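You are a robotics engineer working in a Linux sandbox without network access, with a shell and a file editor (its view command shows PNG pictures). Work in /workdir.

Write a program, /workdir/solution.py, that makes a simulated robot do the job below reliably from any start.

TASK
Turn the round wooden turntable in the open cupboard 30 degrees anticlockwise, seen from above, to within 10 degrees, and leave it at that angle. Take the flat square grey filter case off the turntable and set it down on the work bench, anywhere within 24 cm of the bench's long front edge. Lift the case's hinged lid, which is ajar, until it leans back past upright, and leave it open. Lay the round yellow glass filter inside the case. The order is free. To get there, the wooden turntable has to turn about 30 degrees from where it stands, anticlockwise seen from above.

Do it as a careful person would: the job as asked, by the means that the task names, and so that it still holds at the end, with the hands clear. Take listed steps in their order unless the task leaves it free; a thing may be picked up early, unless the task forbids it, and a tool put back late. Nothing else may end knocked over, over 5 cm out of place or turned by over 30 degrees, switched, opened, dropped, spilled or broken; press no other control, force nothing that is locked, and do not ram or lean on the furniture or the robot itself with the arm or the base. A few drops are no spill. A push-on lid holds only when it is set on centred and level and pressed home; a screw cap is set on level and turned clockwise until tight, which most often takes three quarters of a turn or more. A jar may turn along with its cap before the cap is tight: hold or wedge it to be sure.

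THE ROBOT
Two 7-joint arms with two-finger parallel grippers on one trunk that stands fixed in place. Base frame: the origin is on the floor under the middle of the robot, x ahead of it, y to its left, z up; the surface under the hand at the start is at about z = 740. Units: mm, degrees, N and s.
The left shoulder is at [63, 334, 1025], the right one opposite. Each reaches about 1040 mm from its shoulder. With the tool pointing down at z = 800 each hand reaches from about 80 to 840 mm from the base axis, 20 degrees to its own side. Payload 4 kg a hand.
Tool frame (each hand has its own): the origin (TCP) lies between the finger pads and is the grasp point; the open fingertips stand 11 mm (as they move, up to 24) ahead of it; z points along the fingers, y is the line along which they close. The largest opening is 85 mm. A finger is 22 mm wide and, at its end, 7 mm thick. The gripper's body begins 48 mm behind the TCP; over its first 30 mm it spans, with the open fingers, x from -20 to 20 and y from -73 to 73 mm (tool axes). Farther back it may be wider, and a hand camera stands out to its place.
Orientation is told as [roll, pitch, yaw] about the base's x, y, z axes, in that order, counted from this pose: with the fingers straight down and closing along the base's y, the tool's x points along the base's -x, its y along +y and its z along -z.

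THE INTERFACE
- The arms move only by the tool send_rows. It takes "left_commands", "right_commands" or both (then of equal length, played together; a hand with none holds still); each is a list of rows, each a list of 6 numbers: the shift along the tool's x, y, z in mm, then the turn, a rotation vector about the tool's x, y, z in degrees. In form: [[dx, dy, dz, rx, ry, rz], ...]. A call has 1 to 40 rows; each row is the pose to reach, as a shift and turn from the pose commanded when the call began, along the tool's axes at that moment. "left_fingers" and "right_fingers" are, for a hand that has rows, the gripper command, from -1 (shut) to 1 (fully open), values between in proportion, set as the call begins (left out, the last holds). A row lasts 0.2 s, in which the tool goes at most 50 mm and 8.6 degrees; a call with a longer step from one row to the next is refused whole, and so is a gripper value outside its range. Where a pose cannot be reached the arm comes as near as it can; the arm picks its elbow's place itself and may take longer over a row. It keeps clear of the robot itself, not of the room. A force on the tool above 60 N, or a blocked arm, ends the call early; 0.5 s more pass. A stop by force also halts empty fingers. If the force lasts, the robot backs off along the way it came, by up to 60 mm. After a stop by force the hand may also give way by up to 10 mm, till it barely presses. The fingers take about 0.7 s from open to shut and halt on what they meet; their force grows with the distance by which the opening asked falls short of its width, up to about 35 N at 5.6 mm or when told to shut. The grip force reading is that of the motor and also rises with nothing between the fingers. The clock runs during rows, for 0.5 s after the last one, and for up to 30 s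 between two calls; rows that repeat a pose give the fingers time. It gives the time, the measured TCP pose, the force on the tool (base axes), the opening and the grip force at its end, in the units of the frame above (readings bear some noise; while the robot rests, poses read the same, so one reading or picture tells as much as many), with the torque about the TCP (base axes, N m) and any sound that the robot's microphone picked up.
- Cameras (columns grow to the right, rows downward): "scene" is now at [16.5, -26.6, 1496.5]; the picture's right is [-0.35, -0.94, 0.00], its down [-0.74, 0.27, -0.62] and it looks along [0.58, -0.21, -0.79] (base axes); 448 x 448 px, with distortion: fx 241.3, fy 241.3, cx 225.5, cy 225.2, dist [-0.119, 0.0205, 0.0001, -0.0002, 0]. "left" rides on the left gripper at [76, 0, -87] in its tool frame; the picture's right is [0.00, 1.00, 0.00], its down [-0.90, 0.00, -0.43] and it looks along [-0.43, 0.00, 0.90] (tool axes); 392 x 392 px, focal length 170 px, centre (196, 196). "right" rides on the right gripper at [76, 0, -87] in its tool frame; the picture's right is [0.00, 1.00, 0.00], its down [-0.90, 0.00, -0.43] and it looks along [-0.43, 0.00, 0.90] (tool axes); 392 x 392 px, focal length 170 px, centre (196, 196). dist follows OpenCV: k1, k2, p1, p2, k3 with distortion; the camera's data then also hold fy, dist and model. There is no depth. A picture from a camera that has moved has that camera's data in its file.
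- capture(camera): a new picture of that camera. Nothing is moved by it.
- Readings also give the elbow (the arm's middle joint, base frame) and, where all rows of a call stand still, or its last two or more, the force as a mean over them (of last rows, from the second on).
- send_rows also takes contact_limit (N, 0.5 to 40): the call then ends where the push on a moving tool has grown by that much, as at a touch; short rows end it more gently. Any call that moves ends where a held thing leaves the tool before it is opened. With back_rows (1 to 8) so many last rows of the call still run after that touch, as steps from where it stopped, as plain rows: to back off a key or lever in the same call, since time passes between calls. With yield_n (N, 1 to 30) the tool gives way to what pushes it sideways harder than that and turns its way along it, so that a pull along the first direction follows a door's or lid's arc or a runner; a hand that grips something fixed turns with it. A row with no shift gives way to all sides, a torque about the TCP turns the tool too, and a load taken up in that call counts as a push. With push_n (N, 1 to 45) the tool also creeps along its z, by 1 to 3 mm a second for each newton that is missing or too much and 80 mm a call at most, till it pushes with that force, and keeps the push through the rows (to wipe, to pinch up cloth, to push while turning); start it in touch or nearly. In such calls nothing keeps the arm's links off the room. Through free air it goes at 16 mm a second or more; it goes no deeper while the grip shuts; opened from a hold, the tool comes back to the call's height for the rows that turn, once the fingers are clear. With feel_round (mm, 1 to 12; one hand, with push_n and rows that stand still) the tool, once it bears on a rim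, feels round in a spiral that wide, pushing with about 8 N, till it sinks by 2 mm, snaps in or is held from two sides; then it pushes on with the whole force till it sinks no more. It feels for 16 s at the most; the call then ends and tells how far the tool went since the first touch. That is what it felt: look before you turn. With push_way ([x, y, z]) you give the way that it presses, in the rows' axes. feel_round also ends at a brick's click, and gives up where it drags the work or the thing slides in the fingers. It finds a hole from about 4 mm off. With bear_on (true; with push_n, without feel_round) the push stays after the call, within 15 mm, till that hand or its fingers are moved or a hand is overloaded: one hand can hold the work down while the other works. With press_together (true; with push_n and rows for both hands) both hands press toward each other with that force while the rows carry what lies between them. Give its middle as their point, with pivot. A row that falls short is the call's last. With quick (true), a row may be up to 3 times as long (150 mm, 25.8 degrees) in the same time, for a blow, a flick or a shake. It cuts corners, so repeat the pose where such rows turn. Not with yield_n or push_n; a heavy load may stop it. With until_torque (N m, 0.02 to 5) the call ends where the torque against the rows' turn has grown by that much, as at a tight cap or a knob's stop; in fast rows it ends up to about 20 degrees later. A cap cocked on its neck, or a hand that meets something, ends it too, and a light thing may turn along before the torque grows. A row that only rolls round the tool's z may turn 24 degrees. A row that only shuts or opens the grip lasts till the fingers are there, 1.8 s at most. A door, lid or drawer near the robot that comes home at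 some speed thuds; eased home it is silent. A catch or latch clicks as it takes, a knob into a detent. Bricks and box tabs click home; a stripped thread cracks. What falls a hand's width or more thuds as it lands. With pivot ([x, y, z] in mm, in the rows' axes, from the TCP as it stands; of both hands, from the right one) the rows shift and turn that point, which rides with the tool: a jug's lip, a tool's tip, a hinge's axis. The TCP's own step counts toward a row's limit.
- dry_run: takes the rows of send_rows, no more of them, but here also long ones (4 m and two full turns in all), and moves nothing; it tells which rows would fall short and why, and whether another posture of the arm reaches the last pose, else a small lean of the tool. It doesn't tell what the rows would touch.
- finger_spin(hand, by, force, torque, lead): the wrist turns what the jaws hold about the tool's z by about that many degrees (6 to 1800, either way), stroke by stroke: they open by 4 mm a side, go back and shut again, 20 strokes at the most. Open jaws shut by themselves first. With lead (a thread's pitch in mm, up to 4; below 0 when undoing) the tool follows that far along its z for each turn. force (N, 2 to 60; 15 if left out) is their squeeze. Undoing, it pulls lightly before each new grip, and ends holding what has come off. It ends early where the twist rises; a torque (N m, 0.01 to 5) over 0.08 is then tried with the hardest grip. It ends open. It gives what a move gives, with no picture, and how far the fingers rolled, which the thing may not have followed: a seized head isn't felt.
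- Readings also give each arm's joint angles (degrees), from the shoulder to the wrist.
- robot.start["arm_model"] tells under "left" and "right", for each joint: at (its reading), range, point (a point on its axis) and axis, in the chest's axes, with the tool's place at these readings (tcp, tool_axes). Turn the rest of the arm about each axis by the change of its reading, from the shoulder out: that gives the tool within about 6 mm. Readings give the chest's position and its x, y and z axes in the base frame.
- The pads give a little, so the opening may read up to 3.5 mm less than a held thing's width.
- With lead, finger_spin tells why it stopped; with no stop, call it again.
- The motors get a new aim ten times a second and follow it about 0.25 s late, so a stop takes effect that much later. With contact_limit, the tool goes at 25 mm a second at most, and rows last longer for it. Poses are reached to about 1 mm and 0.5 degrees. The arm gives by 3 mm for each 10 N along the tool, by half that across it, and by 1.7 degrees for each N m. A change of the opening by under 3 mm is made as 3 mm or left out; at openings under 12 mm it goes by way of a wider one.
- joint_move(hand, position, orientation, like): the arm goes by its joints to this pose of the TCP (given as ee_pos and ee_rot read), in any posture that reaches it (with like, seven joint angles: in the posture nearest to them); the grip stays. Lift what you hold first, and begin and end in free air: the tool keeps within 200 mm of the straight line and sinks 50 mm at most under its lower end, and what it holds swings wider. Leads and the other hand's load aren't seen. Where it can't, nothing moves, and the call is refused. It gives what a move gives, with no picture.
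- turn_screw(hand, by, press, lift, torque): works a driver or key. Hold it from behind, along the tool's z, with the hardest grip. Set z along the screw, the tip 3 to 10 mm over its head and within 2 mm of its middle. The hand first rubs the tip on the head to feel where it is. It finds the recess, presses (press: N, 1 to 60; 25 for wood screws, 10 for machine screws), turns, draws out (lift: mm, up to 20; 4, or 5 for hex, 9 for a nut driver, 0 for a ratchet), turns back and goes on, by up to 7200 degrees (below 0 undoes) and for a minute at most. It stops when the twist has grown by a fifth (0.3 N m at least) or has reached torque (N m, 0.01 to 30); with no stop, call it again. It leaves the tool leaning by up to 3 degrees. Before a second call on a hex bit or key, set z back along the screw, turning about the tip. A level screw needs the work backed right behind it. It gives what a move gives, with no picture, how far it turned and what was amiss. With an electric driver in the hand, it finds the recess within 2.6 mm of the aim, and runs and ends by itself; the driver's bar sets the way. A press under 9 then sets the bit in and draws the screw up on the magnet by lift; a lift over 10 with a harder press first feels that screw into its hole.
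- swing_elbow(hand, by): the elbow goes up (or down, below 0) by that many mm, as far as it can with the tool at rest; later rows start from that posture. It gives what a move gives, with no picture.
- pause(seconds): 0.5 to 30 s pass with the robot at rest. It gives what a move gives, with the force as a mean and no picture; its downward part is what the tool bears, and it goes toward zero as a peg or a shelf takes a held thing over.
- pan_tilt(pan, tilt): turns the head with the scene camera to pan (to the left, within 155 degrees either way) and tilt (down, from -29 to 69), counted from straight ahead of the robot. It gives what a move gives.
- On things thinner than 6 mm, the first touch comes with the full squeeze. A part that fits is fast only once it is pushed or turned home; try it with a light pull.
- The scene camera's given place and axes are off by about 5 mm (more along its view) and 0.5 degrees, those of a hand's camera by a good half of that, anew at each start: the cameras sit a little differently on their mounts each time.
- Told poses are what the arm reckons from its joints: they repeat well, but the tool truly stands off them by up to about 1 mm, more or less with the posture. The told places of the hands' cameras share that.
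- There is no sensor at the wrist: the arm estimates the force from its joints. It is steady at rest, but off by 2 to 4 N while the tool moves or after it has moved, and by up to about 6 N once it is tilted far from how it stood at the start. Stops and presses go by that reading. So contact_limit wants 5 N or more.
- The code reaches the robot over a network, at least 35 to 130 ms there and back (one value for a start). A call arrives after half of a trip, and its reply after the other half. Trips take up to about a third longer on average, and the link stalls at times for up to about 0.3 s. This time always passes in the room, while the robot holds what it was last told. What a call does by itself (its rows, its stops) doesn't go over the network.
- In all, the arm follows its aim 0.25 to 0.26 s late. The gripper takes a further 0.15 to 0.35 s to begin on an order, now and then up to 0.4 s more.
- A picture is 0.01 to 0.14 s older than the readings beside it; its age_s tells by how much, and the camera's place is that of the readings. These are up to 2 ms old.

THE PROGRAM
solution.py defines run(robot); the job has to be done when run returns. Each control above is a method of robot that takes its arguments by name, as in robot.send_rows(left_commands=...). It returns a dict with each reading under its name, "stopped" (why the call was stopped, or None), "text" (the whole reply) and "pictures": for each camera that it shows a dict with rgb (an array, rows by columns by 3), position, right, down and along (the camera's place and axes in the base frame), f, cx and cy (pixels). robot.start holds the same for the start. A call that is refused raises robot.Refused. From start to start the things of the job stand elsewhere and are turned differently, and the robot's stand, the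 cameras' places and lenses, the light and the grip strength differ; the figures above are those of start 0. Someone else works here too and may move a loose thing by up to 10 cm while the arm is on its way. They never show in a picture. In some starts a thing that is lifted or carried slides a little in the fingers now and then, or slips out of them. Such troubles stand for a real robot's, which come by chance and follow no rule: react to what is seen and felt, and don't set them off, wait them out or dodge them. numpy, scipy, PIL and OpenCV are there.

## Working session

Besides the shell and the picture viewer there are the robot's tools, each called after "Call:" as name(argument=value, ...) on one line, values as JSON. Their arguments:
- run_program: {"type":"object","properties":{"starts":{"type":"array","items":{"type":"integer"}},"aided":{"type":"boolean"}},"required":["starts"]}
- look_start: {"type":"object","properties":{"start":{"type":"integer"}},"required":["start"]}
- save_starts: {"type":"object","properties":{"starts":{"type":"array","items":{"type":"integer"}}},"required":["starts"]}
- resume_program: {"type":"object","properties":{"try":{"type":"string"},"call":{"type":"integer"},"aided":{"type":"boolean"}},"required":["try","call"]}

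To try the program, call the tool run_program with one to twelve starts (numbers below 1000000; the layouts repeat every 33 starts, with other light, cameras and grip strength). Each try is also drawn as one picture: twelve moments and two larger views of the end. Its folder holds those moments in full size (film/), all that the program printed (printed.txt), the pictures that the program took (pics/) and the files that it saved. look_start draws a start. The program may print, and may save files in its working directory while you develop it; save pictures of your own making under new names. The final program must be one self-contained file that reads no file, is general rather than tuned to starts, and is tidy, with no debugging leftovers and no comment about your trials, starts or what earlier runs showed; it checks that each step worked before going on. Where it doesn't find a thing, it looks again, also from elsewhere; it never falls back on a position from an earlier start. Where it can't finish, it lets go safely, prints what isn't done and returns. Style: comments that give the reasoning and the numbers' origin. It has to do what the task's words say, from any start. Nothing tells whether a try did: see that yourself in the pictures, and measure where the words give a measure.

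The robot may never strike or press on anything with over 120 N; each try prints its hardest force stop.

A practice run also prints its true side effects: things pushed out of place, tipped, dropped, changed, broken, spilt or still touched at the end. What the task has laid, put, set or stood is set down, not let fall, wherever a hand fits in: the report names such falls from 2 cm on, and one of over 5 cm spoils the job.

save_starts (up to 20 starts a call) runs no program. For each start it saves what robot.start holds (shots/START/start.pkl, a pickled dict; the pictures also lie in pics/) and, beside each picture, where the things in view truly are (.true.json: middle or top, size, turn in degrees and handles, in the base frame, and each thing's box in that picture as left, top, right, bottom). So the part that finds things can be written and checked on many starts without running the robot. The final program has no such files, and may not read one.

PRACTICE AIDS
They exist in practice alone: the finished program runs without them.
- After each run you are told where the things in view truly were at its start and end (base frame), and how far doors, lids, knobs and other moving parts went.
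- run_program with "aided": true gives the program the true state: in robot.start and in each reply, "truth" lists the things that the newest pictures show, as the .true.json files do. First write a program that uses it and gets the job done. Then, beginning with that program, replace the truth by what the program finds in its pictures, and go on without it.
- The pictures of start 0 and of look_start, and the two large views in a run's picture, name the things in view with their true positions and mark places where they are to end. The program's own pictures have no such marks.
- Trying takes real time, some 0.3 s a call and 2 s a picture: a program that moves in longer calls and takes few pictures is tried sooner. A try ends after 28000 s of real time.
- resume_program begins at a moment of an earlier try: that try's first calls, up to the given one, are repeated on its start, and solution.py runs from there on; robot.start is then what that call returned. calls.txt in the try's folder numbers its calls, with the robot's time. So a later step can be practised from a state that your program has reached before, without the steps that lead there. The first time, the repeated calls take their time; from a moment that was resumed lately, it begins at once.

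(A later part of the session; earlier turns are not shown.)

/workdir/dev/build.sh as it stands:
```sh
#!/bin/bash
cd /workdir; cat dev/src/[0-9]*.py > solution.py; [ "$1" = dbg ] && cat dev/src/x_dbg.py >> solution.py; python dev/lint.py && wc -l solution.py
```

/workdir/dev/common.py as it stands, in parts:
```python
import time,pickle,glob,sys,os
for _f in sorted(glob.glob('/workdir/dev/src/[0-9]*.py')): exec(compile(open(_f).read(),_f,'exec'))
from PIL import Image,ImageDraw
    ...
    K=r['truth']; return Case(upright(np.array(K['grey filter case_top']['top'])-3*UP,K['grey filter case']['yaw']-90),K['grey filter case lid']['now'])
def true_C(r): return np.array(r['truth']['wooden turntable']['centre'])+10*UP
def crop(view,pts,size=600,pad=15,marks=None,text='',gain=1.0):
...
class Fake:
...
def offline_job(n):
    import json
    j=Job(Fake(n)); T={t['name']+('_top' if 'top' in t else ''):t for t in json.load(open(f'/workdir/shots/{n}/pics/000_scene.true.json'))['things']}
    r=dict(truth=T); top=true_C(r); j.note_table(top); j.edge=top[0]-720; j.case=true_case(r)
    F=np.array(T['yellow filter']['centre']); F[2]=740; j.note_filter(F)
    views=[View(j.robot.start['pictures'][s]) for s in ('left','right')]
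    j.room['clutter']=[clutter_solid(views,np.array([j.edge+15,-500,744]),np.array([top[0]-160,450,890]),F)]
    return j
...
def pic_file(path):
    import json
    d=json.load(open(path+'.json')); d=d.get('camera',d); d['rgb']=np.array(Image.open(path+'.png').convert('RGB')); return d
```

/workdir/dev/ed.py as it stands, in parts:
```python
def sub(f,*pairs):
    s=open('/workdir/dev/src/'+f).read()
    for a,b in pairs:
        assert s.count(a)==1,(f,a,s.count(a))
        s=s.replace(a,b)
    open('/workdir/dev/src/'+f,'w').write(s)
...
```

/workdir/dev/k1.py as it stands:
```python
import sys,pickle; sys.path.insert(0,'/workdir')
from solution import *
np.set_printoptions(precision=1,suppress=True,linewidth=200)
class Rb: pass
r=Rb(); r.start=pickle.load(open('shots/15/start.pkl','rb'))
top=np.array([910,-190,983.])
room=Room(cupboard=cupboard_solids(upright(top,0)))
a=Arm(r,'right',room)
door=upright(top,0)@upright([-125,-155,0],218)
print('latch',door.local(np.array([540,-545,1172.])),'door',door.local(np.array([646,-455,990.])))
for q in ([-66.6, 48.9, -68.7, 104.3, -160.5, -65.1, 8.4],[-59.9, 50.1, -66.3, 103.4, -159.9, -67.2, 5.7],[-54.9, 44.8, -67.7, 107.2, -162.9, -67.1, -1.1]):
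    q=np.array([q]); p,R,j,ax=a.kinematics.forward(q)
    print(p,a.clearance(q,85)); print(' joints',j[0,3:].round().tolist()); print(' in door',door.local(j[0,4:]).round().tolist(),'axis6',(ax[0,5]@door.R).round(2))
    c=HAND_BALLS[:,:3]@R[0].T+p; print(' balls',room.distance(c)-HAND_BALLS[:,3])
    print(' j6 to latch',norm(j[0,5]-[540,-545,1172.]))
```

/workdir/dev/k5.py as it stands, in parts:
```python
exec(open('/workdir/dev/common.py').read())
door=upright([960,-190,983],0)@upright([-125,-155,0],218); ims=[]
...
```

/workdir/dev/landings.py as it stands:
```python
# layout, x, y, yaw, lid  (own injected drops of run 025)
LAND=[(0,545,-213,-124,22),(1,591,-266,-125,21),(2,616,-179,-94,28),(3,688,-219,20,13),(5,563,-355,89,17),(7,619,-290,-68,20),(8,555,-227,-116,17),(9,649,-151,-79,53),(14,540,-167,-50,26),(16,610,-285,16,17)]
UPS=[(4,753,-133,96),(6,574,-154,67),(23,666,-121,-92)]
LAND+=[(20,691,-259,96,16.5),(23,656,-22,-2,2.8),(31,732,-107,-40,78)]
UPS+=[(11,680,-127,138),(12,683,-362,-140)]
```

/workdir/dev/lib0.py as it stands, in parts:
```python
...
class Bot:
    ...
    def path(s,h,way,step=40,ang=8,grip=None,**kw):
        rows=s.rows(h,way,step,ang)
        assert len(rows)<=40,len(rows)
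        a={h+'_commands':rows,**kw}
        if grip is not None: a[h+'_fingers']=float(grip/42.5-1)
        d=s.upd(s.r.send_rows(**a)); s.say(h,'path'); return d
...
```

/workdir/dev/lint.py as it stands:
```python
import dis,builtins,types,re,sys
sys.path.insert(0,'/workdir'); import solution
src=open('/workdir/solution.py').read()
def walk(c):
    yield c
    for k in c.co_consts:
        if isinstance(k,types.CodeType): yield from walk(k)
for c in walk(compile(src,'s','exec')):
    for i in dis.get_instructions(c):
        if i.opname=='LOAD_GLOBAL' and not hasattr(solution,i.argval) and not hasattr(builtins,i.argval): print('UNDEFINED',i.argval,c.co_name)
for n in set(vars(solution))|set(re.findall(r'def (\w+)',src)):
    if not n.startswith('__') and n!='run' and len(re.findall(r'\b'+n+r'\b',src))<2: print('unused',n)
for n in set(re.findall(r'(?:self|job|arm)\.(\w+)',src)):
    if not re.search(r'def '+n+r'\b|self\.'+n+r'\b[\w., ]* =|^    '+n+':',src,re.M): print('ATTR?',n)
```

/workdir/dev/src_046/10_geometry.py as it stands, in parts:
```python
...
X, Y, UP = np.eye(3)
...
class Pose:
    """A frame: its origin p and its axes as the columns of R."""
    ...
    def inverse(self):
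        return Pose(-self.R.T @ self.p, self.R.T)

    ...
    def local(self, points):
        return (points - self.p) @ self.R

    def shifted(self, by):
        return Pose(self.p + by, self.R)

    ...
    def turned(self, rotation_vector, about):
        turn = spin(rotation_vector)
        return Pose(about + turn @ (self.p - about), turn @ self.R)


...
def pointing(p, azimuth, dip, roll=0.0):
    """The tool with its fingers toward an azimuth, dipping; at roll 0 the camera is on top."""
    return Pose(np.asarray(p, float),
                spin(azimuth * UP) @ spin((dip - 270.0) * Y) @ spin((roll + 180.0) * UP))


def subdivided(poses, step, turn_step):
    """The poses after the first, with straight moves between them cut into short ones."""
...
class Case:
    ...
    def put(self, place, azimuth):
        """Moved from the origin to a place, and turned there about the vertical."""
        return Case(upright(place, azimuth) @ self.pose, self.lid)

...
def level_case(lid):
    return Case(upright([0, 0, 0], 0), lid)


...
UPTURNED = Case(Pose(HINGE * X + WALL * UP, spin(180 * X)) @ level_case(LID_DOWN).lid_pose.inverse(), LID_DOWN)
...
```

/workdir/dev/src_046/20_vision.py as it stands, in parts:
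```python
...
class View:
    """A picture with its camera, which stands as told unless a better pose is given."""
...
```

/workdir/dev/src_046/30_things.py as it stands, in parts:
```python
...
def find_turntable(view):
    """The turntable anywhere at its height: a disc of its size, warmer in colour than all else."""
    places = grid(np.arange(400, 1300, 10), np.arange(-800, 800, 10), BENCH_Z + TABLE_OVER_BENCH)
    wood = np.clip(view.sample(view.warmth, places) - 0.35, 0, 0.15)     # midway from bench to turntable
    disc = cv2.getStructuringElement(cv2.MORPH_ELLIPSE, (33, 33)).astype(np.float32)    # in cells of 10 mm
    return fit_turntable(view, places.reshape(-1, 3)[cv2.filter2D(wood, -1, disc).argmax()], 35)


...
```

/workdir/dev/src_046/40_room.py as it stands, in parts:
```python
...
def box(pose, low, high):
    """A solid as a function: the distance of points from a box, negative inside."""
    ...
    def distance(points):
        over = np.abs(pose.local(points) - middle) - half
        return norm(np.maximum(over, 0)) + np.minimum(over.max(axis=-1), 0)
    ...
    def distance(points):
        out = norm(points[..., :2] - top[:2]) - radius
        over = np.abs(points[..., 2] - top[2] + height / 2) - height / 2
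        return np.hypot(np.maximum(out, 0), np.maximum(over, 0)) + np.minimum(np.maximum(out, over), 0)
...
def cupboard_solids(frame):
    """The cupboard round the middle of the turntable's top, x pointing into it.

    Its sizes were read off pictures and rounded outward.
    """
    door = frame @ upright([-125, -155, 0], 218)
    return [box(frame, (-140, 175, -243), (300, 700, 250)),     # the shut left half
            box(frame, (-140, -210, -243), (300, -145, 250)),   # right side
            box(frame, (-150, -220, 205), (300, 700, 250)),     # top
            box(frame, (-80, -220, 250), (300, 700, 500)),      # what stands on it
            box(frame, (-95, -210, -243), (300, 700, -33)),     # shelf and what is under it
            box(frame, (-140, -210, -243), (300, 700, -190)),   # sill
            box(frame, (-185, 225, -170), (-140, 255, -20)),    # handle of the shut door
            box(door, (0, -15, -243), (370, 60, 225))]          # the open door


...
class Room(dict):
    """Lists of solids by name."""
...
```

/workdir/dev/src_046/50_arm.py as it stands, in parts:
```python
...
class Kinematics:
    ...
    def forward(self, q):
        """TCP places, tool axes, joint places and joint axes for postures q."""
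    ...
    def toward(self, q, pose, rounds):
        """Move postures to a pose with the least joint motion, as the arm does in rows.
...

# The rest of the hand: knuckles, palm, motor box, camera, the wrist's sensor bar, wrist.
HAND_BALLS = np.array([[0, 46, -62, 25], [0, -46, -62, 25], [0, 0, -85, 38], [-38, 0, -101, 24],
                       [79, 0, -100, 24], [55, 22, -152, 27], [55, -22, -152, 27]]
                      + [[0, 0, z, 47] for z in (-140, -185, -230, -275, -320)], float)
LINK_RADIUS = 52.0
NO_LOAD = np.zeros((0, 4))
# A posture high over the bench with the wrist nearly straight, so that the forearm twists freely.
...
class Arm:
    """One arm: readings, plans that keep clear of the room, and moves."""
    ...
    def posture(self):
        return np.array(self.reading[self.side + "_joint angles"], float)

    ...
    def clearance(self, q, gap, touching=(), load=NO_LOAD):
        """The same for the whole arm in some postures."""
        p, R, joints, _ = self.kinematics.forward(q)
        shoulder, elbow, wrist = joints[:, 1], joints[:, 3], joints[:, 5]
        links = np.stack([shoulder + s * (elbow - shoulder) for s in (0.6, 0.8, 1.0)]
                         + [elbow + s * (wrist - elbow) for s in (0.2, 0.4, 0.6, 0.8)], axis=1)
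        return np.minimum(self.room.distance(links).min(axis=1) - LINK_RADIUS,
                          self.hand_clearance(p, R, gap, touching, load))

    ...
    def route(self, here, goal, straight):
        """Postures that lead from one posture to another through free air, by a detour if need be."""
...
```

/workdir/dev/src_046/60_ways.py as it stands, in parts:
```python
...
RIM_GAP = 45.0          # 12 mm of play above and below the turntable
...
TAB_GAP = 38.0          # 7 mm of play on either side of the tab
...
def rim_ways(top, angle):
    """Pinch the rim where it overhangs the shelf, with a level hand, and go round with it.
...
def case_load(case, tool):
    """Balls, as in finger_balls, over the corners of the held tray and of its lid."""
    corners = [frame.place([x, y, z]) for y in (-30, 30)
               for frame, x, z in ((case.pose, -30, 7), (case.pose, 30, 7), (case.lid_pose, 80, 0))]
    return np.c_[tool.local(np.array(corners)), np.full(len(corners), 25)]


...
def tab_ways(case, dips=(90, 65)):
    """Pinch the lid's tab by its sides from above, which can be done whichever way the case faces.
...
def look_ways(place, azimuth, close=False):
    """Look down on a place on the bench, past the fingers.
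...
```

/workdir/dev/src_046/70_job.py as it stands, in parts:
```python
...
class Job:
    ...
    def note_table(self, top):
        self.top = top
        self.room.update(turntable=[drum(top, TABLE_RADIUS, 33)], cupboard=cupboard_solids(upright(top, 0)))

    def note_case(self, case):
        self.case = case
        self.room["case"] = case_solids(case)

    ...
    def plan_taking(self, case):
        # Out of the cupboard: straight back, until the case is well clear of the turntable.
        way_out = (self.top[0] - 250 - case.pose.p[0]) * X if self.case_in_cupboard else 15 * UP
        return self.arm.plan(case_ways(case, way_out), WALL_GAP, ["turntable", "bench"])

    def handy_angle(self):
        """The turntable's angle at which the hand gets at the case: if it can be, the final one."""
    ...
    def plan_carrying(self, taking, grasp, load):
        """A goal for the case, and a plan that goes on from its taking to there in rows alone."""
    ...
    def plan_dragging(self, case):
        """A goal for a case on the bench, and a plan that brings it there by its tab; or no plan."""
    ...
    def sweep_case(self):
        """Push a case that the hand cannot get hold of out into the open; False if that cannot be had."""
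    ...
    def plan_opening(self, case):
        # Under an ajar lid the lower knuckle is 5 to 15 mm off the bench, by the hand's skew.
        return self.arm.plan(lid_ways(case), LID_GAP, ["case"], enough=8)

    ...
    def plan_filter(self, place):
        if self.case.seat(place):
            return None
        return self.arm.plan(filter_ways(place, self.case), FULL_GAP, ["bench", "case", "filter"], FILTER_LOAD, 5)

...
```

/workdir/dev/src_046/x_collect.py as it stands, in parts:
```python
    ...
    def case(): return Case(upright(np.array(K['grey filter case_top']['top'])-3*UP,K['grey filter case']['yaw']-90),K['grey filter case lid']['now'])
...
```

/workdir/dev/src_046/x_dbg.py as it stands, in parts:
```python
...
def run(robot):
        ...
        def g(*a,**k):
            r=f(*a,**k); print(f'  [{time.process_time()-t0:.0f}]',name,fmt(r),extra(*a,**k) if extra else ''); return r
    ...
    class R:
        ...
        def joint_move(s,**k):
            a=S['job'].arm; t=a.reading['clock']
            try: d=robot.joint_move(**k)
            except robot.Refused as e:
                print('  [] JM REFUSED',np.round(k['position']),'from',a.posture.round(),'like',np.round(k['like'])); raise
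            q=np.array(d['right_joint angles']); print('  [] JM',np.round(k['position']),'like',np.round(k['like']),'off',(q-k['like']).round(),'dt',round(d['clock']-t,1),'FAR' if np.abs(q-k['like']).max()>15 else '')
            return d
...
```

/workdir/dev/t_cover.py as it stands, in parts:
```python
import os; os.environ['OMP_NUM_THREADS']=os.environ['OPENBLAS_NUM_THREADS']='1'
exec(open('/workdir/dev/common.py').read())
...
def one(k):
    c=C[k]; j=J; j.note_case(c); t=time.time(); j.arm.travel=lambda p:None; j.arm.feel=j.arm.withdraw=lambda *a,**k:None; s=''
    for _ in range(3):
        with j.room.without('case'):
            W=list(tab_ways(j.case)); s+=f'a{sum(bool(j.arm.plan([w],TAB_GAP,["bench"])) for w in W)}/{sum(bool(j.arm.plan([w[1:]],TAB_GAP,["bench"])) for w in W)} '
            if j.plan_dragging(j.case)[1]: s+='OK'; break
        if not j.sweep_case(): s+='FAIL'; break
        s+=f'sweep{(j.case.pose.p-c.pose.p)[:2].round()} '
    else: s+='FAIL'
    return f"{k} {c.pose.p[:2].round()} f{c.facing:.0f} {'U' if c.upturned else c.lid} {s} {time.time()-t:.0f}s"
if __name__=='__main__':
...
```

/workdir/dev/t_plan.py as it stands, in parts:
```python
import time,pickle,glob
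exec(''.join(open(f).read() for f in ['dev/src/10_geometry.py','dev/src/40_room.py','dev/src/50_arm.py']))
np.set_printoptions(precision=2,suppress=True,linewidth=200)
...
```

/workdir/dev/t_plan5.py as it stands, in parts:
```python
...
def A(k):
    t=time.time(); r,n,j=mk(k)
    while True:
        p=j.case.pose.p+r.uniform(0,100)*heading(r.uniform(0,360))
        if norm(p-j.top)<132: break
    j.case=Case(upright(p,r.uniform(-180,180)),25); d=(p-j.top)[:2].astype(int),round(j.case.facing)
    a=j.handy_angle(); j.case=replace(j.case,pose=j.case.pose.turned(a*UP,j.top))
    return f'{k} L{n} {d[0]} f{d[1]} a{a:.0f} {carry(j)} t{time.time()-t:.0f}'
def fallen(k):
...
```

View /workdir/v/a.png

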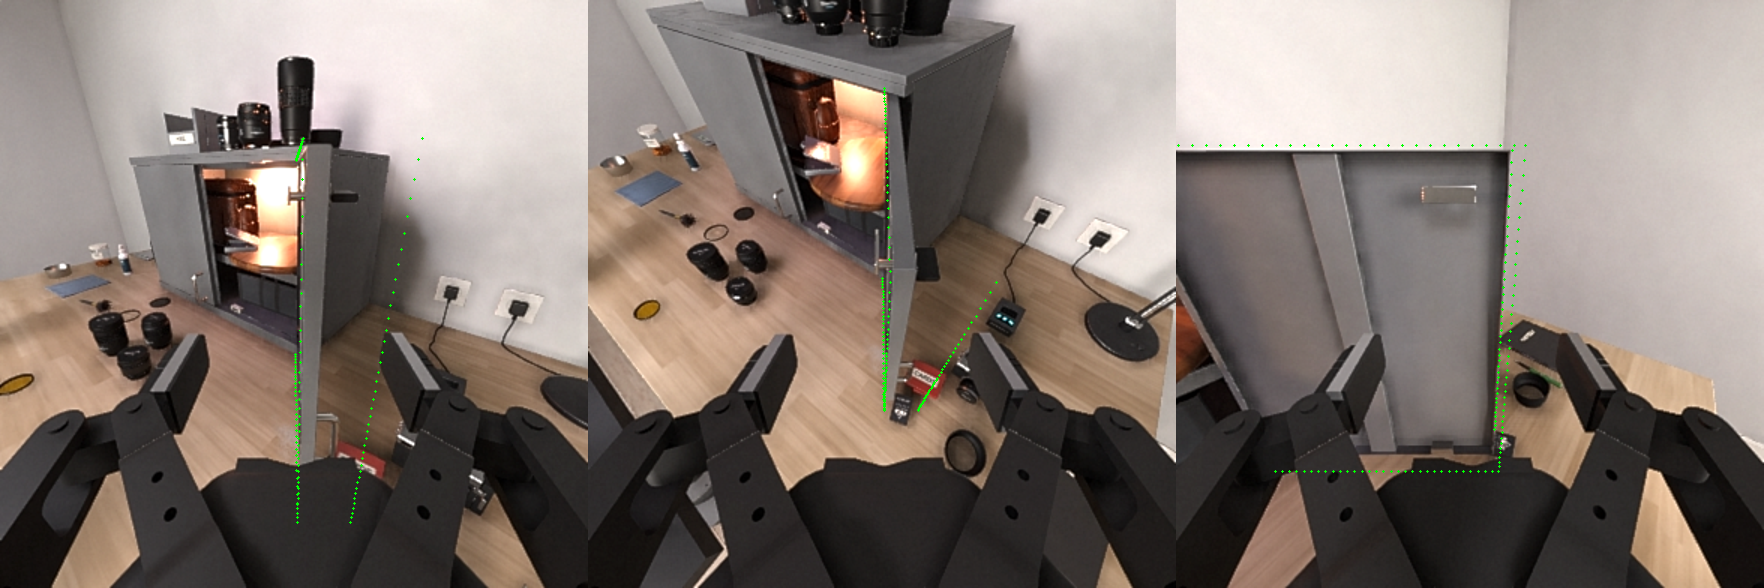

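```bash
cd /workdir && cat > dev/k6.py <<'E'
import os; os.environ['OMP_NUM_THREADS']=os.environ['OPENBLAS_NUM_THREADS']='1'
exec(open('/workdir/dev/common.py').read())
from multiprocessing import Pool
def cup(j,plan):
    kin=j.arm.kinematics; q=plan.posture[None]; a=Arm(j.robot,'right',Room(c=j.room['cupboard'][7:])); c=[]
    for pose in [plan.way[0]]+subdivided(plan.way,25,8):
        q=kin.toward(q,pose,4)[0]; c.append(a.clearance(q,plan.gap)[0])
    return f'{plan.spare:3.0f}/{min(c):3.0f}',q[0]
def one(n):
    t=time.time(); j=offline_job(n); A=j.arm; A.reading=dict(A.reading); out=f'{n:2d}'
    def go(name,plan):
        nonlocal out
        if plan is None: out+=f' {name} NONE'; return
        try: A.route(A.posture,plan.posture,True)
        except NoRoom: out+=' NOROUTE'
        s,q=cup(j,plan); A.reading['right_joint angles']=q; out+=f' {name}{s}'
    j.note_case(j.case)
    look=lambda:go('L',A.plan([[pointing(j.top+[-250,20,90],0,30)]],85,enough=25))
    rim=lambda a:abs(a)>4 and go('rim',A.plan((w for w in rim_ways(j.top,a/np.ceil(abs(a)/36))),RIM_GAP,['turntable','case']))
    look(); j.room.pop('case'); a=j.handy_angle(); out+=f' a{a:.0f}'; rim(a); j.case=replace(j.case,pose=j.case.pose.turned(a*UP,j.top))
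    taking=j.plan_taking(j.case).way; grasp=j.case.pose.inverse()@taking[3]; load=case_load(j.case,taking[3])
    goal,plan=j.plan_carrying(taking,grasp,load); go('carry',plan); out+=f' y{goal.pose.p[1]:.0f} f{goal.facing:.0f}'; j.note_case(goal); rim(30-a)
    go('look',A.plan(look_ways(goal.pose.p,goal.facing+180,True),85,enough=25))
    go('lid',j.plan_opening(goal)); j.note_case(replace(goal,lid=118))
    go('look',A.plan(look_ways(goal.pose.p,goal.facing+180,True),85,enough=25))
    go('filter',j.plan_filter(j.filter))
    return out+f' {time.time()-t:.0f}s'
with Pool(2) as p: print('\n'.join(p.map(one,range(33),1)))
E
python dev/k6.py > /tmp/before.txt; cat /tmp/before.txt
cat > dev/k7.py <<'E'
exec(open('/workdir/dev/common.py').read())
import json
A=np.zeros((3,3)); b=np.zeros(3)
for f in sorted(glob.glob('runs/046_start*/pics/007_scene.png')):
    v=View(pic_file(f[:-4])); top=find_turntable(v)[0]
    lab,n=ndimage.label(ndimage.binary_opening(v.rgb.mean(2)<50,iterations=3))
    c=[(ndimage.center_of_mass(lab==k),(lab==k).sum()) for k in range(1,n+1)]
    print(f[9:17],top.round(),[(np.round(x),s) for x,s in c if x[1]>380 and x[0]<130])
E
python dev/k7.py
```

```text
 0 L 57/151 a30 rim 22/ 47 carry 15/135 y-260 f90 look 27/399 lid 11/113 look 27/379 filter 14/197 2s
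 1 L 62/151 a30 rim 29/ 47 carry 15/136 y-260 f90 look 34/438 lid 12/127 look 33/438 filter 19/170 2s
 2 L 65/151 a30 rim 22/ 47 carry 15/133 y-260 f90 look 27/360 lid  8/ 81 look 27/352 filter 14/161 2s
 3 L 58/151 a30 rim 29/ 47 carry 15/135 y-260 f90 look 34/399 lid 12/105 look 33/399 filter 14/217 2s
 4 L 62/151 a30 rim 29/ 47 carry 15/136 y-260 f90 look 34/438 lid 15/127 look 33/438 filter 19/181 2s
 5 L 57/151 a30 rim 22/ 47 carry 15/135 y-260 f90 look 27/394 lid 11/113 look 27/383 filter 14/191 5s
 6 L 57/151 a30 rim 22/ 47 carry 15/135 y-260 f90 look 27/394 lid 11/113 look 27/383 filter 14/194 2s
 7 L 50/151 a30 rim 25/ 47 carry 13/136 y-260 f90 look 27/422 lid 10/127 look 27/419 filter 14/184 6s
 8 L 57/151 a30 rim 22/ 47 carry 15/135 y-260 f90 look 27/392 lid 11/113 look 27/383 filter 14/195 2s
 9 L 61/151 a30 rim 22/ 47 carry 15/133 y-260 f90 look 27/360 lid 11/111 look 27/340 filter 14/160 2s
10 L 64/151 a30 rim 22/ 47 carry 15/133 y-260 f90 look 27/360 lid 10/111 look 27/340 filter 14/156 2s
11 L 33/151 a30 rim 24/ 47 carry 13/136 y-260 f90 look 27/422 lid  9/127 look 27/416 filter 14/229 5s
12 L 51/151 a30 rim 29/ 47 carry 15/136 y-260 f90 look 34/438 lid 14/127 look 34/438 filter 19/170 3s
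13 L 57/151 a30 rim 22/ 47 carry 15/135 y-260 f90 look 27/394 lid 11/113 look 27/383 filter 14/200 3s
14 L 57/151 a30 rim 22/ 47 carry 11/100 y-260 f105 look 29/198 lid  9/ 52 look 31/209 filter 10/205 4s
15 L 57/151 a30 rim 22/ 47 carry 12/ 39 y-260 f105 look 28/216 lid 10/ 52 look 30/205 filter 10/209 4s
16 L 57/151 a-15 rim 17/ 82 carry 10/ 53 y-140 f-150 NOROUTE rim 18/ 65 look 30/100 lid  5/ 27 look 30/100 filter  8/334 21s
17 L 33/151 a30 rim 24/ 47 carry 13/136 y-260 f90 look 27/423 lid  9/127 look 27/416 filter 14/235 2s
18 L 60/151 a30 rim 22/ 47 carry 15/133 y-260 f90 look 27/360 lid 11/111 look 27/340 filter 14/158 2s
19 L 64/151 a30 rim 22/ 47 carry 15/133 y-260 f90 look 26/360 lid  9/ 81 look 27/352 filter 14/158 2s
20 L 57/151 a30 rim 22/ 47 carry 15/135 y-260 f90 look 27/399 lid 11/113 look 27/379 filter  8/165 6s
21 L 61/151 a30 rim 29/ 47 carry 15/135 y-260 f90 look 34/399 lid  6/113 look 34/399 filter 13/219 3s
22 L 64/151 a30 rim 22/ 47 carry 15/133 y-260 f90 look 27/360 lid  9/ 81 look 27/352 filter  6/132 5s
23 L 57/151 a30 rim 22/ 47 carry 11/ 18 y-140 f-150 look 30/100 lid  5/ 27 look 30/100 filter 11/254 15s
24 L 59/151 a30 rim 19/ 47 carry 14/135 y-260 f90 look 34/399 lid  6/113 look 34/399 filter 11/220 2s
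25 L 33/151 a30 rim 24/ 47 carry 13/136 y-260 f90 look 27/423 lid  9/127 look 27/416 filter 14/190 4s
26 L 60/151 a30 rim 29/ 47 carry 15/135 y-260 f90 look 34/399 lid 13/105 look 33/399 filter 19/218 2s
27 L 68/151 a30 rim 29/ 47 carry 15/133 y-260 f90 look 34/360 lid 15/ 81 look 34/360 filter 16/180 3s
28 L 57/151 a30 rim 22/ 47 carry 15/135 y-260 f90 look 27/399 lid 11/113 look 27/379 filter 12/152 6s
29 L 33/151 a30 rim 24/ 47 carry 13/136 y-260 f90 look 27/438 lid 11/127 look 27/418 filter 14/175 6s
30 L 57/151 a30 rim 22/ 47 carry 15/135 y-260 f90 look 27/394 lid 11/113 look 27/383 filter 14/199 3s
31 L 60/151 a30 rim 29/ 47 carry 13/ 89 y-260 f105 look 54/387 lid 15/ 52 look 27/244 filter  6/254 4s
32 L 57/151 a30 rim 22/ 47 carry 15/120 y-140 f-150 look 30/100 lid  6/ 27 look 30/100 filter 11/212 15s
start198 [ 931. -188.  983.] []
start201 [ 964. -183.  983.] []
start205 [ 920. -235.  983.] []
start207 [ 954. -167.  983.] [(array([117., 406.]), np.int64(2763))]
start209 [ 917. -241.  983.] []
start212 [ 932. -199.  983.] []
start213 [ 903. -189.  983.] []
start214 [ 904. -180.  983.] []
start221 [ 903. -184.  983.] []
start229 [ 962. -184.  983.] [(array([121., 414.]), np.int64(2821))]
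start230 [ 912. -187.  983.] []
```

```bash
cd /workdir && python - <<'E'
import sys; sys.path.insert(0,'dev')
from ed import *
sub('40_room.py',("""            box(door, (0, -15, -243), (370, 60, 225))]          # the open door
""","""            box(door, (0, -15, -243), (370, 60, 225)),          # the open door
            box(door, (270, -35, 165), (345, 0, 210))]          # its latch's tongue
"""))
sub('50_arm.py',("""# The rest of the hand: knuckles, palm, motor box, camera, the wrist's sensor bar, wrist.
HAND_BALLS = np.array([[0, 46, -62, 25], [0, -46, -62, 25], [0, 0, -85, 38], [-38, 0, -101, 24],
                       [79, 0, -100, 24], [55, 22, -152, 27], [55, -22, -152, 27]]
                      + [[0, 0, z, 47] for z in (-140, -185, -230, -275, -320)], float)
LINK_RADIUS = 52.0
""","""# The rest of the hand: knuckles, palm, motor box, camera, the wrist's sensor bar, its joint, its tube.
HAND_BALLS = np.array([[0, 46, -62, 25], [0, -46, -62, 25], [0, 0, -85, 38], [-38, 0, -101, 24],
                       [79, 0, -100, 24], [55, 22, -152, 27], [55, -22, -152, 27], [0, 0, -310, 62]]
                      + [[0, 0, z, 47] for z in (-140, -185, -230, -275)], float)
# Balls along upper arm and forearm; the large one takes in the corners of the elbow's housing.
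LINK_RADII = np.array([52, 52, 72, 52, 52, 52, 52], float)
"""),("""np.minimum(self.room.distance(links).min(axis=1) - LINK_RADIUS,""","""np.minimum((self.room.distance(links) - LINK_RADII).min(axis=1),"""))
E
python - <<'E'
exec(open('/workdir/dev/common.py').read())
a=Arm(Fake(3),'right',Room()); p,R,j,ax=a.kinematics.forward(a.posture[None]); print(Pose(p[0],R[0]).local(j[0,5]))
E
dev/build.sh; python dev/k6.py > /tmp/after.txt; cat /tmp/after.txt
```

```text
[  -0.08   -0.23 -309.5 ]
ATTR? get
ATTR? pop
1745 solution.py
 0 L 57/151 a30 rim 22/ 47 carry 15/135 y-260 f90 look 27/386 lid 11/ 99 look 27/352 filter 14/171 2s
 1 L 62/151 a30 rim 21/ 47 carry 15/136 y-260 f90 look 34/438 lid 12/110 look 33/438 filter 19/148 2s
 2 L 65/151 a30 rim 22/ 47 carry 15/133 y-260 f90 look 27/347 lid  8/ 81 look 27/334 filter 14/148 2s
 3 L 58/151 a30 rim 21/ 47 carry 15/135 y-260 f90 look 34/399 lid 12/ 99 look 33/399 filter 14/193 2s
 4 L 62/151 a30 rim 23/ 47 carry 15/136 y-260 f90 look 34/438 lid 15/110 look 33/438 filter 19/158 2s
 5 L 57/151 a30 rim 22/ 47 carry 15/135 y-260 f90 look 27/377 lid 11/ 99 look 27/360 filter 14/165 5s
 6 L 57/151 a30 rim 22/ 47 carry 15/135 y-260 f90 look 27/377 lid 11/ 99 look 27/360 filter 14/167 3s
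 7 L 50/151 a30 rim 21/ 47 carry 13/136 y-260 f90 look 27/398 lid 10/110 look 27/392 filter 14/152 6s
 8 L 57/151 a30 rim 20/ 47 carry 15/135 y-260 f90 look 27/377 lid 11/ 99 look 27/361 filter 14/168 3s
 9 L 61/151 a30 rim 19/ 47 carry 15/133 y-260 f90 look 27/352 lid 11/ 96 look 27/314 filter 14/147 2s
10 L 64/151 a30 rim 19/ 47 carry 15/133 y-260 f90 look 27/347 lid  9/ 81 look 27/325 filter 14/144 2s
11 L 50/151 a30 rim 21/ 47 carry 13/136 y-260 f90 look 26/423 lid 10/110 look 27/391 filter 14/195 5s
12 L 51/151 a30 rim 20/ 47 carry 15/136 y-260 f105 look 51/416 lid 15/ 53 look 51/427 filter 10/160 4s
13 L 57/151 a30 rim 20/ 47 carry 15/135 y-260 f90 look 27/377 lid 11/ 99 look 27/360 filter 14/173 2s
14 L 57/151 a30 rim 20/ 47 carry 11/ 85 y-260 f105 look 28/179 lid  9/ 39 look 31/172 filter 10/191 4s
15 L 57/151 a30 rim 20/ 47 carry 15/139 y-140 f-150 look 31/ 91 lid  5/ 20 look 30/ 91 filter 11/218 10s
16 L 57/151 a-15 rim 17/ 82 carry 10/ 53 y-140 f-150 rim 18/ 65 look 30/ 91 lid  6/ 20 look 30/ 91 filter  8/334 13s
17 L 50/151 a30 rim 23/ 47 carry 13/136 y-260 f90 look 27/423 lid 10/110 look 27/392 filter 14/206 2s
18 L 60/151 a30 rim 19/ 47 carry 15/133 y-260 f90 look 27/352 lid 11/ 96 look 27/314 filter 14/144 2s
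19 L 64/151 a30 rim 22/ 47 carry 15/133 y-260 f90 look 26/350 lid  9/ 81 look 27/334 filter 14/144 2s
20 L 57/151 a30 rim 21/ 47 carry 15/135 y-260 f90 look 27/386 lid 11/ 99 look 27/352 filter  8/139 6s
21 L 61/151 a30 rim 22/ 47 carry 15/135 y-260 f90 look 34/399 lid  6/ 99 look 34/399 filter 13/196 2s
22 L 64/151 a30 rim 22/ 47 carry 15/133 y-260 f90 look 27/350 lid  9/ 81 look 27/334 filter  6/112 4s
23 L 57/151 a30 rim 20/ 47 carry 11/ 18 y-140 f-150 look 29/ 91 lid  5/ 20 look 30/ 91 filter 11/223 12s
24 L 59/151 a30 rim 19/ 47 carry 14/135 y-260 f90 look 34/399 lid  6/ 99 look 34/399 filter 11/196 2s
25 L 50/151 a30 rim 22/ 47 carry 13/136 y-260 f90 look 27/423 lid 11/110 look 27/391 filter 14/150 4s
26 L 60/151 a30 rim 23/ 47 carry 15/135 y-260 f90 look 34/399 lid 13/ 99 look 33/399 filter 19/194 2s
27 L 68/151 a30 rim 22/ 47 carry 15/133 y-260 f90 look 34/360 lid 15/ 81 look 34/360 filter 16/168 3s
28 L 57/151 a30 rim 22/ 47 carry 15/135 y-260 f90 look 27/386 lid 11/ 99 look 27/352 filter 12/127 5s
29 L 51/151 a30 rim 23/ 47 carry 13/136 y-260 f90 look 27/423 lid 11/110 look 27/391 filter 14/144 5s
30 L 57/151 a30 rim 22/ 47 carry 15/135 y-260 f90 look 27/377 lid 11/ 99 look 27/361 filter 14/172 2s
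31 L 60/151 a30 rim 21/ 47 carry 13/ 89 y-260 f105 look 54/387 lid 15/ 39 look 27/244 filter  6/240 5s
32 L 57/151 a30 rim 22/ 47 carry 15/120 y-140 f-150 look 30/ 91 lid  5/ 20 look 30/ 91 filter 11/173 11s
```

```bash
cd /workdir && dev/build.sh >/dev/null && python dev/k1.py | grep -A0 '^\[\[' && python - <<'E'
s=open('/workdir/dev/k6.py').read()
s=s.replace("def one(n):\n    t=time.time(); j=offline_job(n);","def one(ns):\n    try: return one_(*ns)\n    except Exception as e: return f'{ns} FAIL {e!r}'\ndef one_(n,seed):\n    t=time.time(); j=offline_job(n); g=np.random.default_rng(seed+100*n); j.arm.random=g; j.edge+=g.normal(0,3); j.note_table(j.top+g.normal(0,1.5,3)*[1,1,0]); j.case=replace(j.case,pose=j.case.pose.turned(g.normal(0,1)*UP,j.top).shifted(g.normal(0,1.5,3)*[1,1,0]));")
s=s.replace("j.note_case(goal); rim(30-a)\n    go('look',A.plan(look_ways(goal.pose.p,goal.facing+180,True),85,enough=25))","j.note_case(goal)\n    go('look',A.plan(look_ways(goal.pose.p,goal.facing+180,True),85,enough=25)); look(); rim(30-a); look()\n    go('look',A.plan(look_ways(goal.pose.p,goal.facing+180,True),85,enough=25))")
s=s.replace("p.map(one,range(33),1)","p.map(one,list(itertools.product((12,14,15,16,23,31,32),range(6))),1)")
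open('/workdir/dev/k8.py','w').write(s)
E
python dev/k8.py | sed 's/ L *[0-9]*\/151//g; s/  */ /g'
```

```text
[[ 405.1 -374.6  903.7]] [-11.1]
--
[[ 400.  -351.   891.9]] [-11.7]
--
[[ 373.  -304.7  911.6]] [44.1]
12 a30 rim 21/ 47 carry 15/140 y-260 f90 look 34/437 look 34/437 lid 13/107 look 35/412 filter 19/151 3s
12 a30 rim 21/ 47 carry 15/136 y-260 f90 look 35/436 look 35/430 lid 11/106 look 35/412 filter 19/149 3s
12 a30 rim 20/ 47 carry 15/132 y-260 f90 look 34/435 look 34/434 lid 13/106 look 35/426 filter 19/159 3s
12 a30 rim 21/ 47 carry 15/136 y-260 f90 look 33/440 look 34/432 lid 14/112 look 34/405 filter 19/149 3s
12 a30 rim 20/ 47 carry 15/129 y-260 f90 look 34/436 look 34/436 lid 14/108 look 35/411 filter 19/151 3s
12 a30 rim 21/ 47 carry 15/139 y-260 f90 look 34/438 look 34/434 lid 7/109 look 35/396 filter 19/151 3s
14 a30 rim 20/ 47 carry 13/ 89 y-260 f105 look 31/174 look 31/172 lid 9/ 44 look 31/174 filter 10/193 4s
14 a30 rim 20/ 47 carry 12/ 94 y-260 f105 look 31/173 look 31/173 lid 9/ 41 look 31/174 filter 10/188 4s
14 a30 rim 20/ 47 carry 10/ 74 y-260 f105 look 30/173 look 32/170 lid 8/ 42 look 32/169 filter 8/191 4s
14 a30 rim 20/ 47 carry 11/ 79 y-260 f105 look 30/170 look 31/174 lid 9/ 40 look 31/174 filter 10/193 4s
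14 a30 rim 20/ 47 carry 11/ 83 y-260 f105 look 30/177 look 30/176 lid 10/ 33 look 30/176 filter 12/191 4s
14 a30 rim 21/ 47 carry 11/ 93 y-260 f105 look 30/176 look 32/171 lid 8/ 42 look 31/170 filter 9/193 4s
15 a30 rim 20/ 47 carry 15/134 y-140 f-150 look 30/ 89 look 30/ 89 lid 6/ 18 look 30/ 89 filter 11/215 10s
15 a30 rim 20/ 47 carry 13/ 19 y-260 f105 look 31/175 look 30/176 lid 9/ 40 look 30/176 filter 11/189 4s
15 a30 rim 20/ 47 carry 12/ 27 y-260 f105 look 30/164 look 31/171 lid 10/ 38 look 30/174 filter 11/188 4s
15 a30 rim 21/ 47 carry 12/ 16 y-260 f105 look 28/158 look 31/175 lid 10/ 39 look 30/172 filter 11/190 4s
15 a30 rim 21/ 47 carry 15/134 y-140 f-150 look 30/ 92 look 30/ 92 lid 5/ 20 look 30/ 92 filter 11/221 10s
15 a30 rim 20/ 47 carry 15/137 y-470 f165 look 44/153 look 44/153 lid 6/ 6 look 50/153 filter 7/ 99 21s
16 a-15 rim 17/ 82 carry 12/ 56 y-470 f165 look 44/153 rim 18/ 65 look 44/153 lid 6/ 6 look 50/153 filter 7/ 99 24s
16 a-15 rim 15/ 82 carry 15/ 49 y-530 f150 look 44/194 rim 17/ 65 look 44/194 lid 6/ 63 look 47/194 filter 7/ 83 28s
16 a-15 rim 17/ 82 carry 10/ 52 y-140 f-150 look 30/ 88 rim 18/ 65 look 31/ 88 lid 5/ 17 look 31/ 88 filter 8/331 13s
16 a-15 rim 16/ 82 carry 9/ 46 y-140 f-150 look 30/ 88 rim 18/ 65 look 30/ 88 lid 6/ 17 look 30/ 88 filter 8/331 13s
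16 a-15 rim 17/ 82 carry 11/ 53 y-140 f-150 look 30/ 92 rim 19/ 65 look 30/ 92 lid 5/ 21 look 31/ 92 filter 8/335 12s
16 a-15 rim 17/ 82 carry 10/ 53 y-140 f-150 look 31/ 87 rim 18/ 65 look 31/ 87 lid 6/ 15 look 31/ 87 filter 8/329 12s
23 a30 rim 20/ 47 carry 12/ 17 y-140 f-150 look 30/ 94 look 29/ 94 lid 5/ 22 look 30/ 94 filter 10/222 12s
23 a30 rim 21/ 47 carry 12/ 22 y-140 f-150 look 29/ 95 look 29/ 95 lid 5/ 24 look 30/ 95 filter 10/221 12s
23 a30 rim 20/ 47 carry 10/ 20 y-140 f-150 look 30/ 88 look 30/ 88 lid 6/ 16 look 30/ 88 filter 11/223 12s
23 a30 rim 20/ 47 carry 11/ 21 y-470 f165 look 44/153 look 44/153 lid 5/ 5 look 50/153 filter 7/100 21s
23 a30 rim 19/ 47 carry 11/ 20 y-470 f165 look 44/153 look 44/153 lid 6/ 7 look 50/153 filter 6/ 98 21s
23 a0 carry 10/ 99 y-140 f-150 look 31/ 90 rim 20/ 47 look 30/ 90 lid 6/ 18 look 30/ 90 filter 11/227 12s
31 a30 rim 21/ 47 carry 13/ 89 y-260 f105 look 54/383 look 54/377 lid 15/ 32 look 64/383 filter 12/132 6s
31 a30 rim 21/ 47 carry 12/ 85 y-260 f105 look 54/386 look 54/386 lid 15/ 39 look 27/243 filter 6/239 5s
31 a30 rim 21/ 47 carry 13/ 92 y-260 f105 look 54/386 look 54/386 lid 15/ 37 look 26/243 filter 8/224 5s
31 a30 rim 21/ 47 carry 11/ 87 y-260 f105 look 54/383 look 54/383 lid 15/ 33 look 62/383 filter 12/136 5s
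31 a30 rim 21/ 47 carry 13/ 93 y-260 f105 look 54/384 look 54/357 lid 15/ 32 look 62/384 filter 12/139 5s
31 a30 rim 21/ 47 carry 11/ 92 y-260 f105 look 54/388 look 54/388 lid 15/ 40 look 27/244 filter 6/241 6s
32 a30 rim 22/ 47 carry 15/121 y-140 f-150 look 30/ 91 look 30/ 91 lid 6/ 20 look 30/ 91 filter 11/181 11s
32 a30 rim 22/ 47 carry 15/118 y-140 f-150 look 30/ 91 look 30/ 91 lid 6/ 19 look 30/ 91 filter 11/179 11s
32 a30 rim 21/ 47 carry 15/115 y-140 f-150 look 30/ 88 look 30/ 88 lid 5/ 16 look 30/ 88 filter 11/178 11s
32 a30 rim 22/ 47 carry 15/118 y-140 f-150 look 31/ 92 look 30/ 92 lid 5/ 21 look 30/ 92 filter 11/178 11s
32 a30 rim 22/ 47 carry 15/121 y-470 f165 look 44/156 look 44/156 lid 6/ 9 look 49/156 filter 6/102 21s
32 a30 rim 21/ 47 carry 15/117 y-530 f150 look 44/196 look 44/196 lid 6/ 74 look 47/196 filter 7/ 84 25s
```

```bash
cd /workdir && python - <<'E'
import sys; sys.path.insert(0,'dev')
from ed import *
sub('40_room.py',("""            box(door, (270, -35, 165), (345, 0, 210))]          # its latch's tongue
""","""            box(door, (250, -25, -243), (380, 60, 235)),        # 10 mm more where the wrist swings past it
            box(door, (270, -35, 165), (345, 0, 210))]          # its latch's tongue
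"""))
E
dev/build.sh; python dev/k8.py | sed 's/ L *[0-9]*\/1[0-9]*//g; s/ look *[0-9]*\/ *[0-9]*//g; s/  */ /g' | grep -v '^12\|^31'
```

```text
ATTR? get
ATTR? pop
1746 solution.py
14 a30 rim 20/ 47 carry 13/ 89 y-260 f105 lid 9/ 30 filter 10/186 4s
14 a30 rim 20/ 47 carry 12/ 94 y-260 f105 lid 9/ 27 filter 10/180 4s
14 a30 rim 20/ 47 carry 10/ 74 y-260 f105 lid 8/ 28 filter 8/184 4s
14 a30 rim 20/ 47 carry 11/ 79 y-260 f105 lid 9/ 26 filter 10/185 4s
14 a30 rim 20/ 47 carry 11/ 83 y-260 f105 lid 10/ 19 filter 12/182 4s
14 a30 rim 21/ 47 carry 11/ 93 y-260 f105 lid 8/ 28 filter 9/186 4s
15 a30 rim 20/ 47 carry 15/134 y-140 f-150 lid 5/ 18 filter 11/216 10s
15 a30 rim 20/ 47 carry 13/ 19 y-260 f105 lid 9/ 26 filter 11/181 4s
15 a30 rim 20/ 47 carry 12/ 27 y-260 f105 lid 10/ 24 filter 11/180 4s
15 a30 rim 21/ 47 carry 12/ 16 y-260 f105 lid 10/ 25 filter 11/182 4s
15 a30 rim 21/ 47 carry 15/134 y-140 f-150 lid 6/ 20 filter 11/218 10s
15 a30 rim 20/ 47 carry 15/114 y-530 f150 lid 6/ 59 filter 6/ 74 25s
16 a-15 rim 17/ 82 carry 12/ 56 y-530 f150 rim 18/ 65 lid 6/ 58 filter 7/ 74 29s
16 a-15 rim 15/ 82 carry 15/ 49 y-530 f150 rim 17/ 65 lid 6/ 61 filter 7/ 70 28s
16 a-15 rim 17/ 82 carry 10/ 52 y-140 f-150 rim 18/ 65 lid 5/ 17 filter 8/326 13s
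16 a-15 rim 16/ 82 carry 9/ 46 y-140 f-150 rim 18/ 65 lid 6/ 17 filter 8/327 14s
16 a-15 rim 17/ 82 carry 11/ 53 y-140 f-150 rim 19/ 65 lid 5/ 21 filter 8/330 13s
16 a-15 rim 17/ 82 carry 10/ 53 y-140 f-150 rim 18/ 65 lid 5/ 15 filter 8/325 14s
23 a30 rim 20/ 47 carry 12/ 17 y-140 f-150 lid 5/ 21 filter 10/221 13s
23 a30 rim 21/ 47 carry 12/ 22 y-140 f-150 lid 5/ 24 filter 10/219 12s
23 a30 rim 20/ 47 carry 10/ 20 y-140 f-150 lid 6/ 16 filter 11/222 12s
23 a30 rim 20/ 47 carry 10/ 21 y-530 f150 lid 6/ 57 filter 8/ 74 28s
23 a30 rim 19/ 47 carry 10/ 20 y-530 f150 lid 6/ 67 filter 8/ 73 28s
23 a0 carry 10/ 99 y-140 f-150 rim 20/ 47 lid 6/ 18 filter 11/224 13s
32 a30 rim 22/ 47 carry 15/121 y-140 f-150 lid 6/ 20 filter 11/178 12s
32 a30 rim 22/ 47 carry 15/118 y-140 f-150 lid 6/ 19 filter 11/180 12s
32 a30 rim 21/ 47 carry 15/115 y-140 f-150 lid 5/ 16 filter 11/177 12s
32 a30 rim 22/ 47 carry 15/118 y-140 f-150 lid 5/ 21 filter 11/180 12s
32 a30 rim 22/ 47 carry 15/116 y-530 f150 lid 6/ 69 filter 6/ 77 25s
32 a30 rim 21/ 47 carry 15/110 y-530 f150 lid 6/ 64 filter 7/ 70 26s
```

```bash
cd /workdir && cat > dev/k9.py <<'E'
import os; os.environ['OMP_NUM_THREADS']=os.environ['OPENBLAS_NUM_THREADS']='1'
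import sys
exec(open('/workdir/dev/common.py').read().replace('dev/src/','dev/'+sys.argv[1]+'/'))
exec(open('/workdir/dev/landings.py').read())
def sweep(j):
    S=[]; j.arm.travel=S.append; j.arm.feel=j.arm.withdraw=lambda *a,**k:None
    j.sweep_case(); return S and round(S[0].spare)
for n,c in [(n,level_case(lid).put([x,y,740],yaw-90)) for n,x,y,yaw,lid in LAND]+[(n,UPTURNED.put([x,y,740],f)) for n,x,y,f in UPS]:
    j=offline_job(n); j.note_case(c); s=sweep(j); j.note_case(c); j.room.pop('case')
    ap=[(p and round(p.spare)) for w in tab_ways(c) for p in [j.arm.plan([w],TAB_GAP,['bench'])]]
    g,p=j.plan_dragging(c)
    print(n,c.pose.p[:2].round(),'U'*int(c.upturned),ap,'drag',p and round(p.spare),'sweep',s,flush=True)
E
(python dev/k9.py src_046 > /tmp/l0.txt & python dev/k9.py src > /tmp/l1.txt; wait); paste /tmp/l0.txt <(sed 's/^[^]]*\]//' /tmp/l1.txt) | sed 's/None/-/g'
```

```text
0 [ 545. -213.]  [40, 40, 21, -] drag 18 sweep 10	  [40, 40, 21, -] drag 18 sweep 10
1 [ 591. -266.]  [39, 39, 16, -] drag 32 sweep 12	  [39, 39, 16, -] drag 32 sweep 12
2 [ 616. -179.]  [76, 49, 42, -] drag 21 sweep 1	  [76, 43, 42, -] drag 21 sweep 1
3 [ 688. -219.]  [30, 13, -, 52] drag 30 sweep 18	  [30, 13, -, 52] drag 30 sweep 18
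5 [ 563. -355.]  [12, -, -, 19] drag 12 sweep 12	  [10, -, -, 19] drag 11 sweep 12
7 [ 619. -290.]  [76, 43, 33, -] drag 15 sweep 14	  [76, 42, 33, -] drag 15 sweep 14
8 [ 555. -227.]  [51, 51, 26, -] drag 14 sweep 19	  [51, 51, 26, -] drag 14 sweep 19
9 [ 649. -151.]  [12, 22, 59, -] drag 12 sweep []	  [12, 22, 58, -] drag 12 sweep []
14 [ 540. -167.]  [54, 54, 23, -] drag 19 sweep 4	  [54, 54, 23, -] drag 19 sweep 4
16 [ 610. -285.]  [21, -, -, 35] drag 18 sweep 20	  [18, -, -, 35] drag 18 sweep 18
20 [ 691. -259.]  [-, -, -, -] drag - sweep 18	  [-, -, -, -] drag - sweep 18
23 [656. -22.]  [19, 4, 33, -] drag 11 sweep []	  [19, 4, 33, -] drag 11 sweep []
31 [ 732. -107.]  [-, -, 15, -] drag 15 sweep []	  [-, -, 15, -] drag 15 sweep []
4 [ 753. -134.] U [-] drag - sweep 3	 U [-] drag - sweep 3
6 [ 574. -155.] U [10] drag 9 sweep 5	 U [10] drag 9 sweep 4
23 [ 666. -120.] U [30] drag 9 sweep 5	 U [30] drag 9 sweep 5
11 [ 681. -127.] U [-] drag - sweep 3	 U [-] drag - sweep 3
12 [ 684. -362.] U [31] drag 3 sweep 20	 U [31] drag 3 sweep 20
```

```bash
cd /workdir && dev/build.sh && awk 'length>118' solution.py | wc -l && diff dev/final_candidate_2.py solution.py; cp solution.py dev/final_candidate_3.py && rm -rf dev/src_057 && cp -r dev/src dev/src_057 && md5sum solution.py
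```

```text
ATTR? pop
ATTR? get
1746 solution.py
0
559c559,561
<             box(door, (0, -15, -243), (370, 60, 225))]          # the open door
---
>             box(door, (0, -15, -243), (370, 60, 225)),          # the open door
>             box(door, (250, -25, -243), (380, 60, 235)),        # 10 mm more where the wrist swings past it
>             box(door, (270, -35, 165), (345, 0, 210))]          # its latch's tongue
655c657
< # The rest of the hand: knuckles, palm, motor box, camera, the wrist's sensor bar, wrist.
---
> # The rest of the hand: knuckles, palm, motor box, camera, the wrist's sensor bar, its joint, its tube.
657,659c659,662
<                        [79, 0, -100, 24], [55, 22, -152, 27], [55, -22, -152, 27]]
<                       + [[0, 0, z, 47] for z in (-140, -185, -230, -275, -320)], float)
< LINK_RADIUS = 52.0
---
>                        [79, 0, -100, 24], [55, 22, -152, 27], [55, -22, -152, 27], [0, 0, -310, 62]]
>                       + [[0, 0, z, 47] for z in (-140, -185, -230, -275)], float)
> # Balls along upper arm and forearm; the large one takes in the corners of the elbow's housing.
> LINK_RADII = np.array([52, 52, 72, 52, 52, 52, 52], float)
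719c722
<         return np.minimum(self.room.distance(links).min(axis=1) - LINK_RADIUS,
---
>         return np.minimum((self.room.distance(links) - LINK_RADII).min(axis=1),
a5c100e448cc288fd5276b4b7dca0149  solution.py
```

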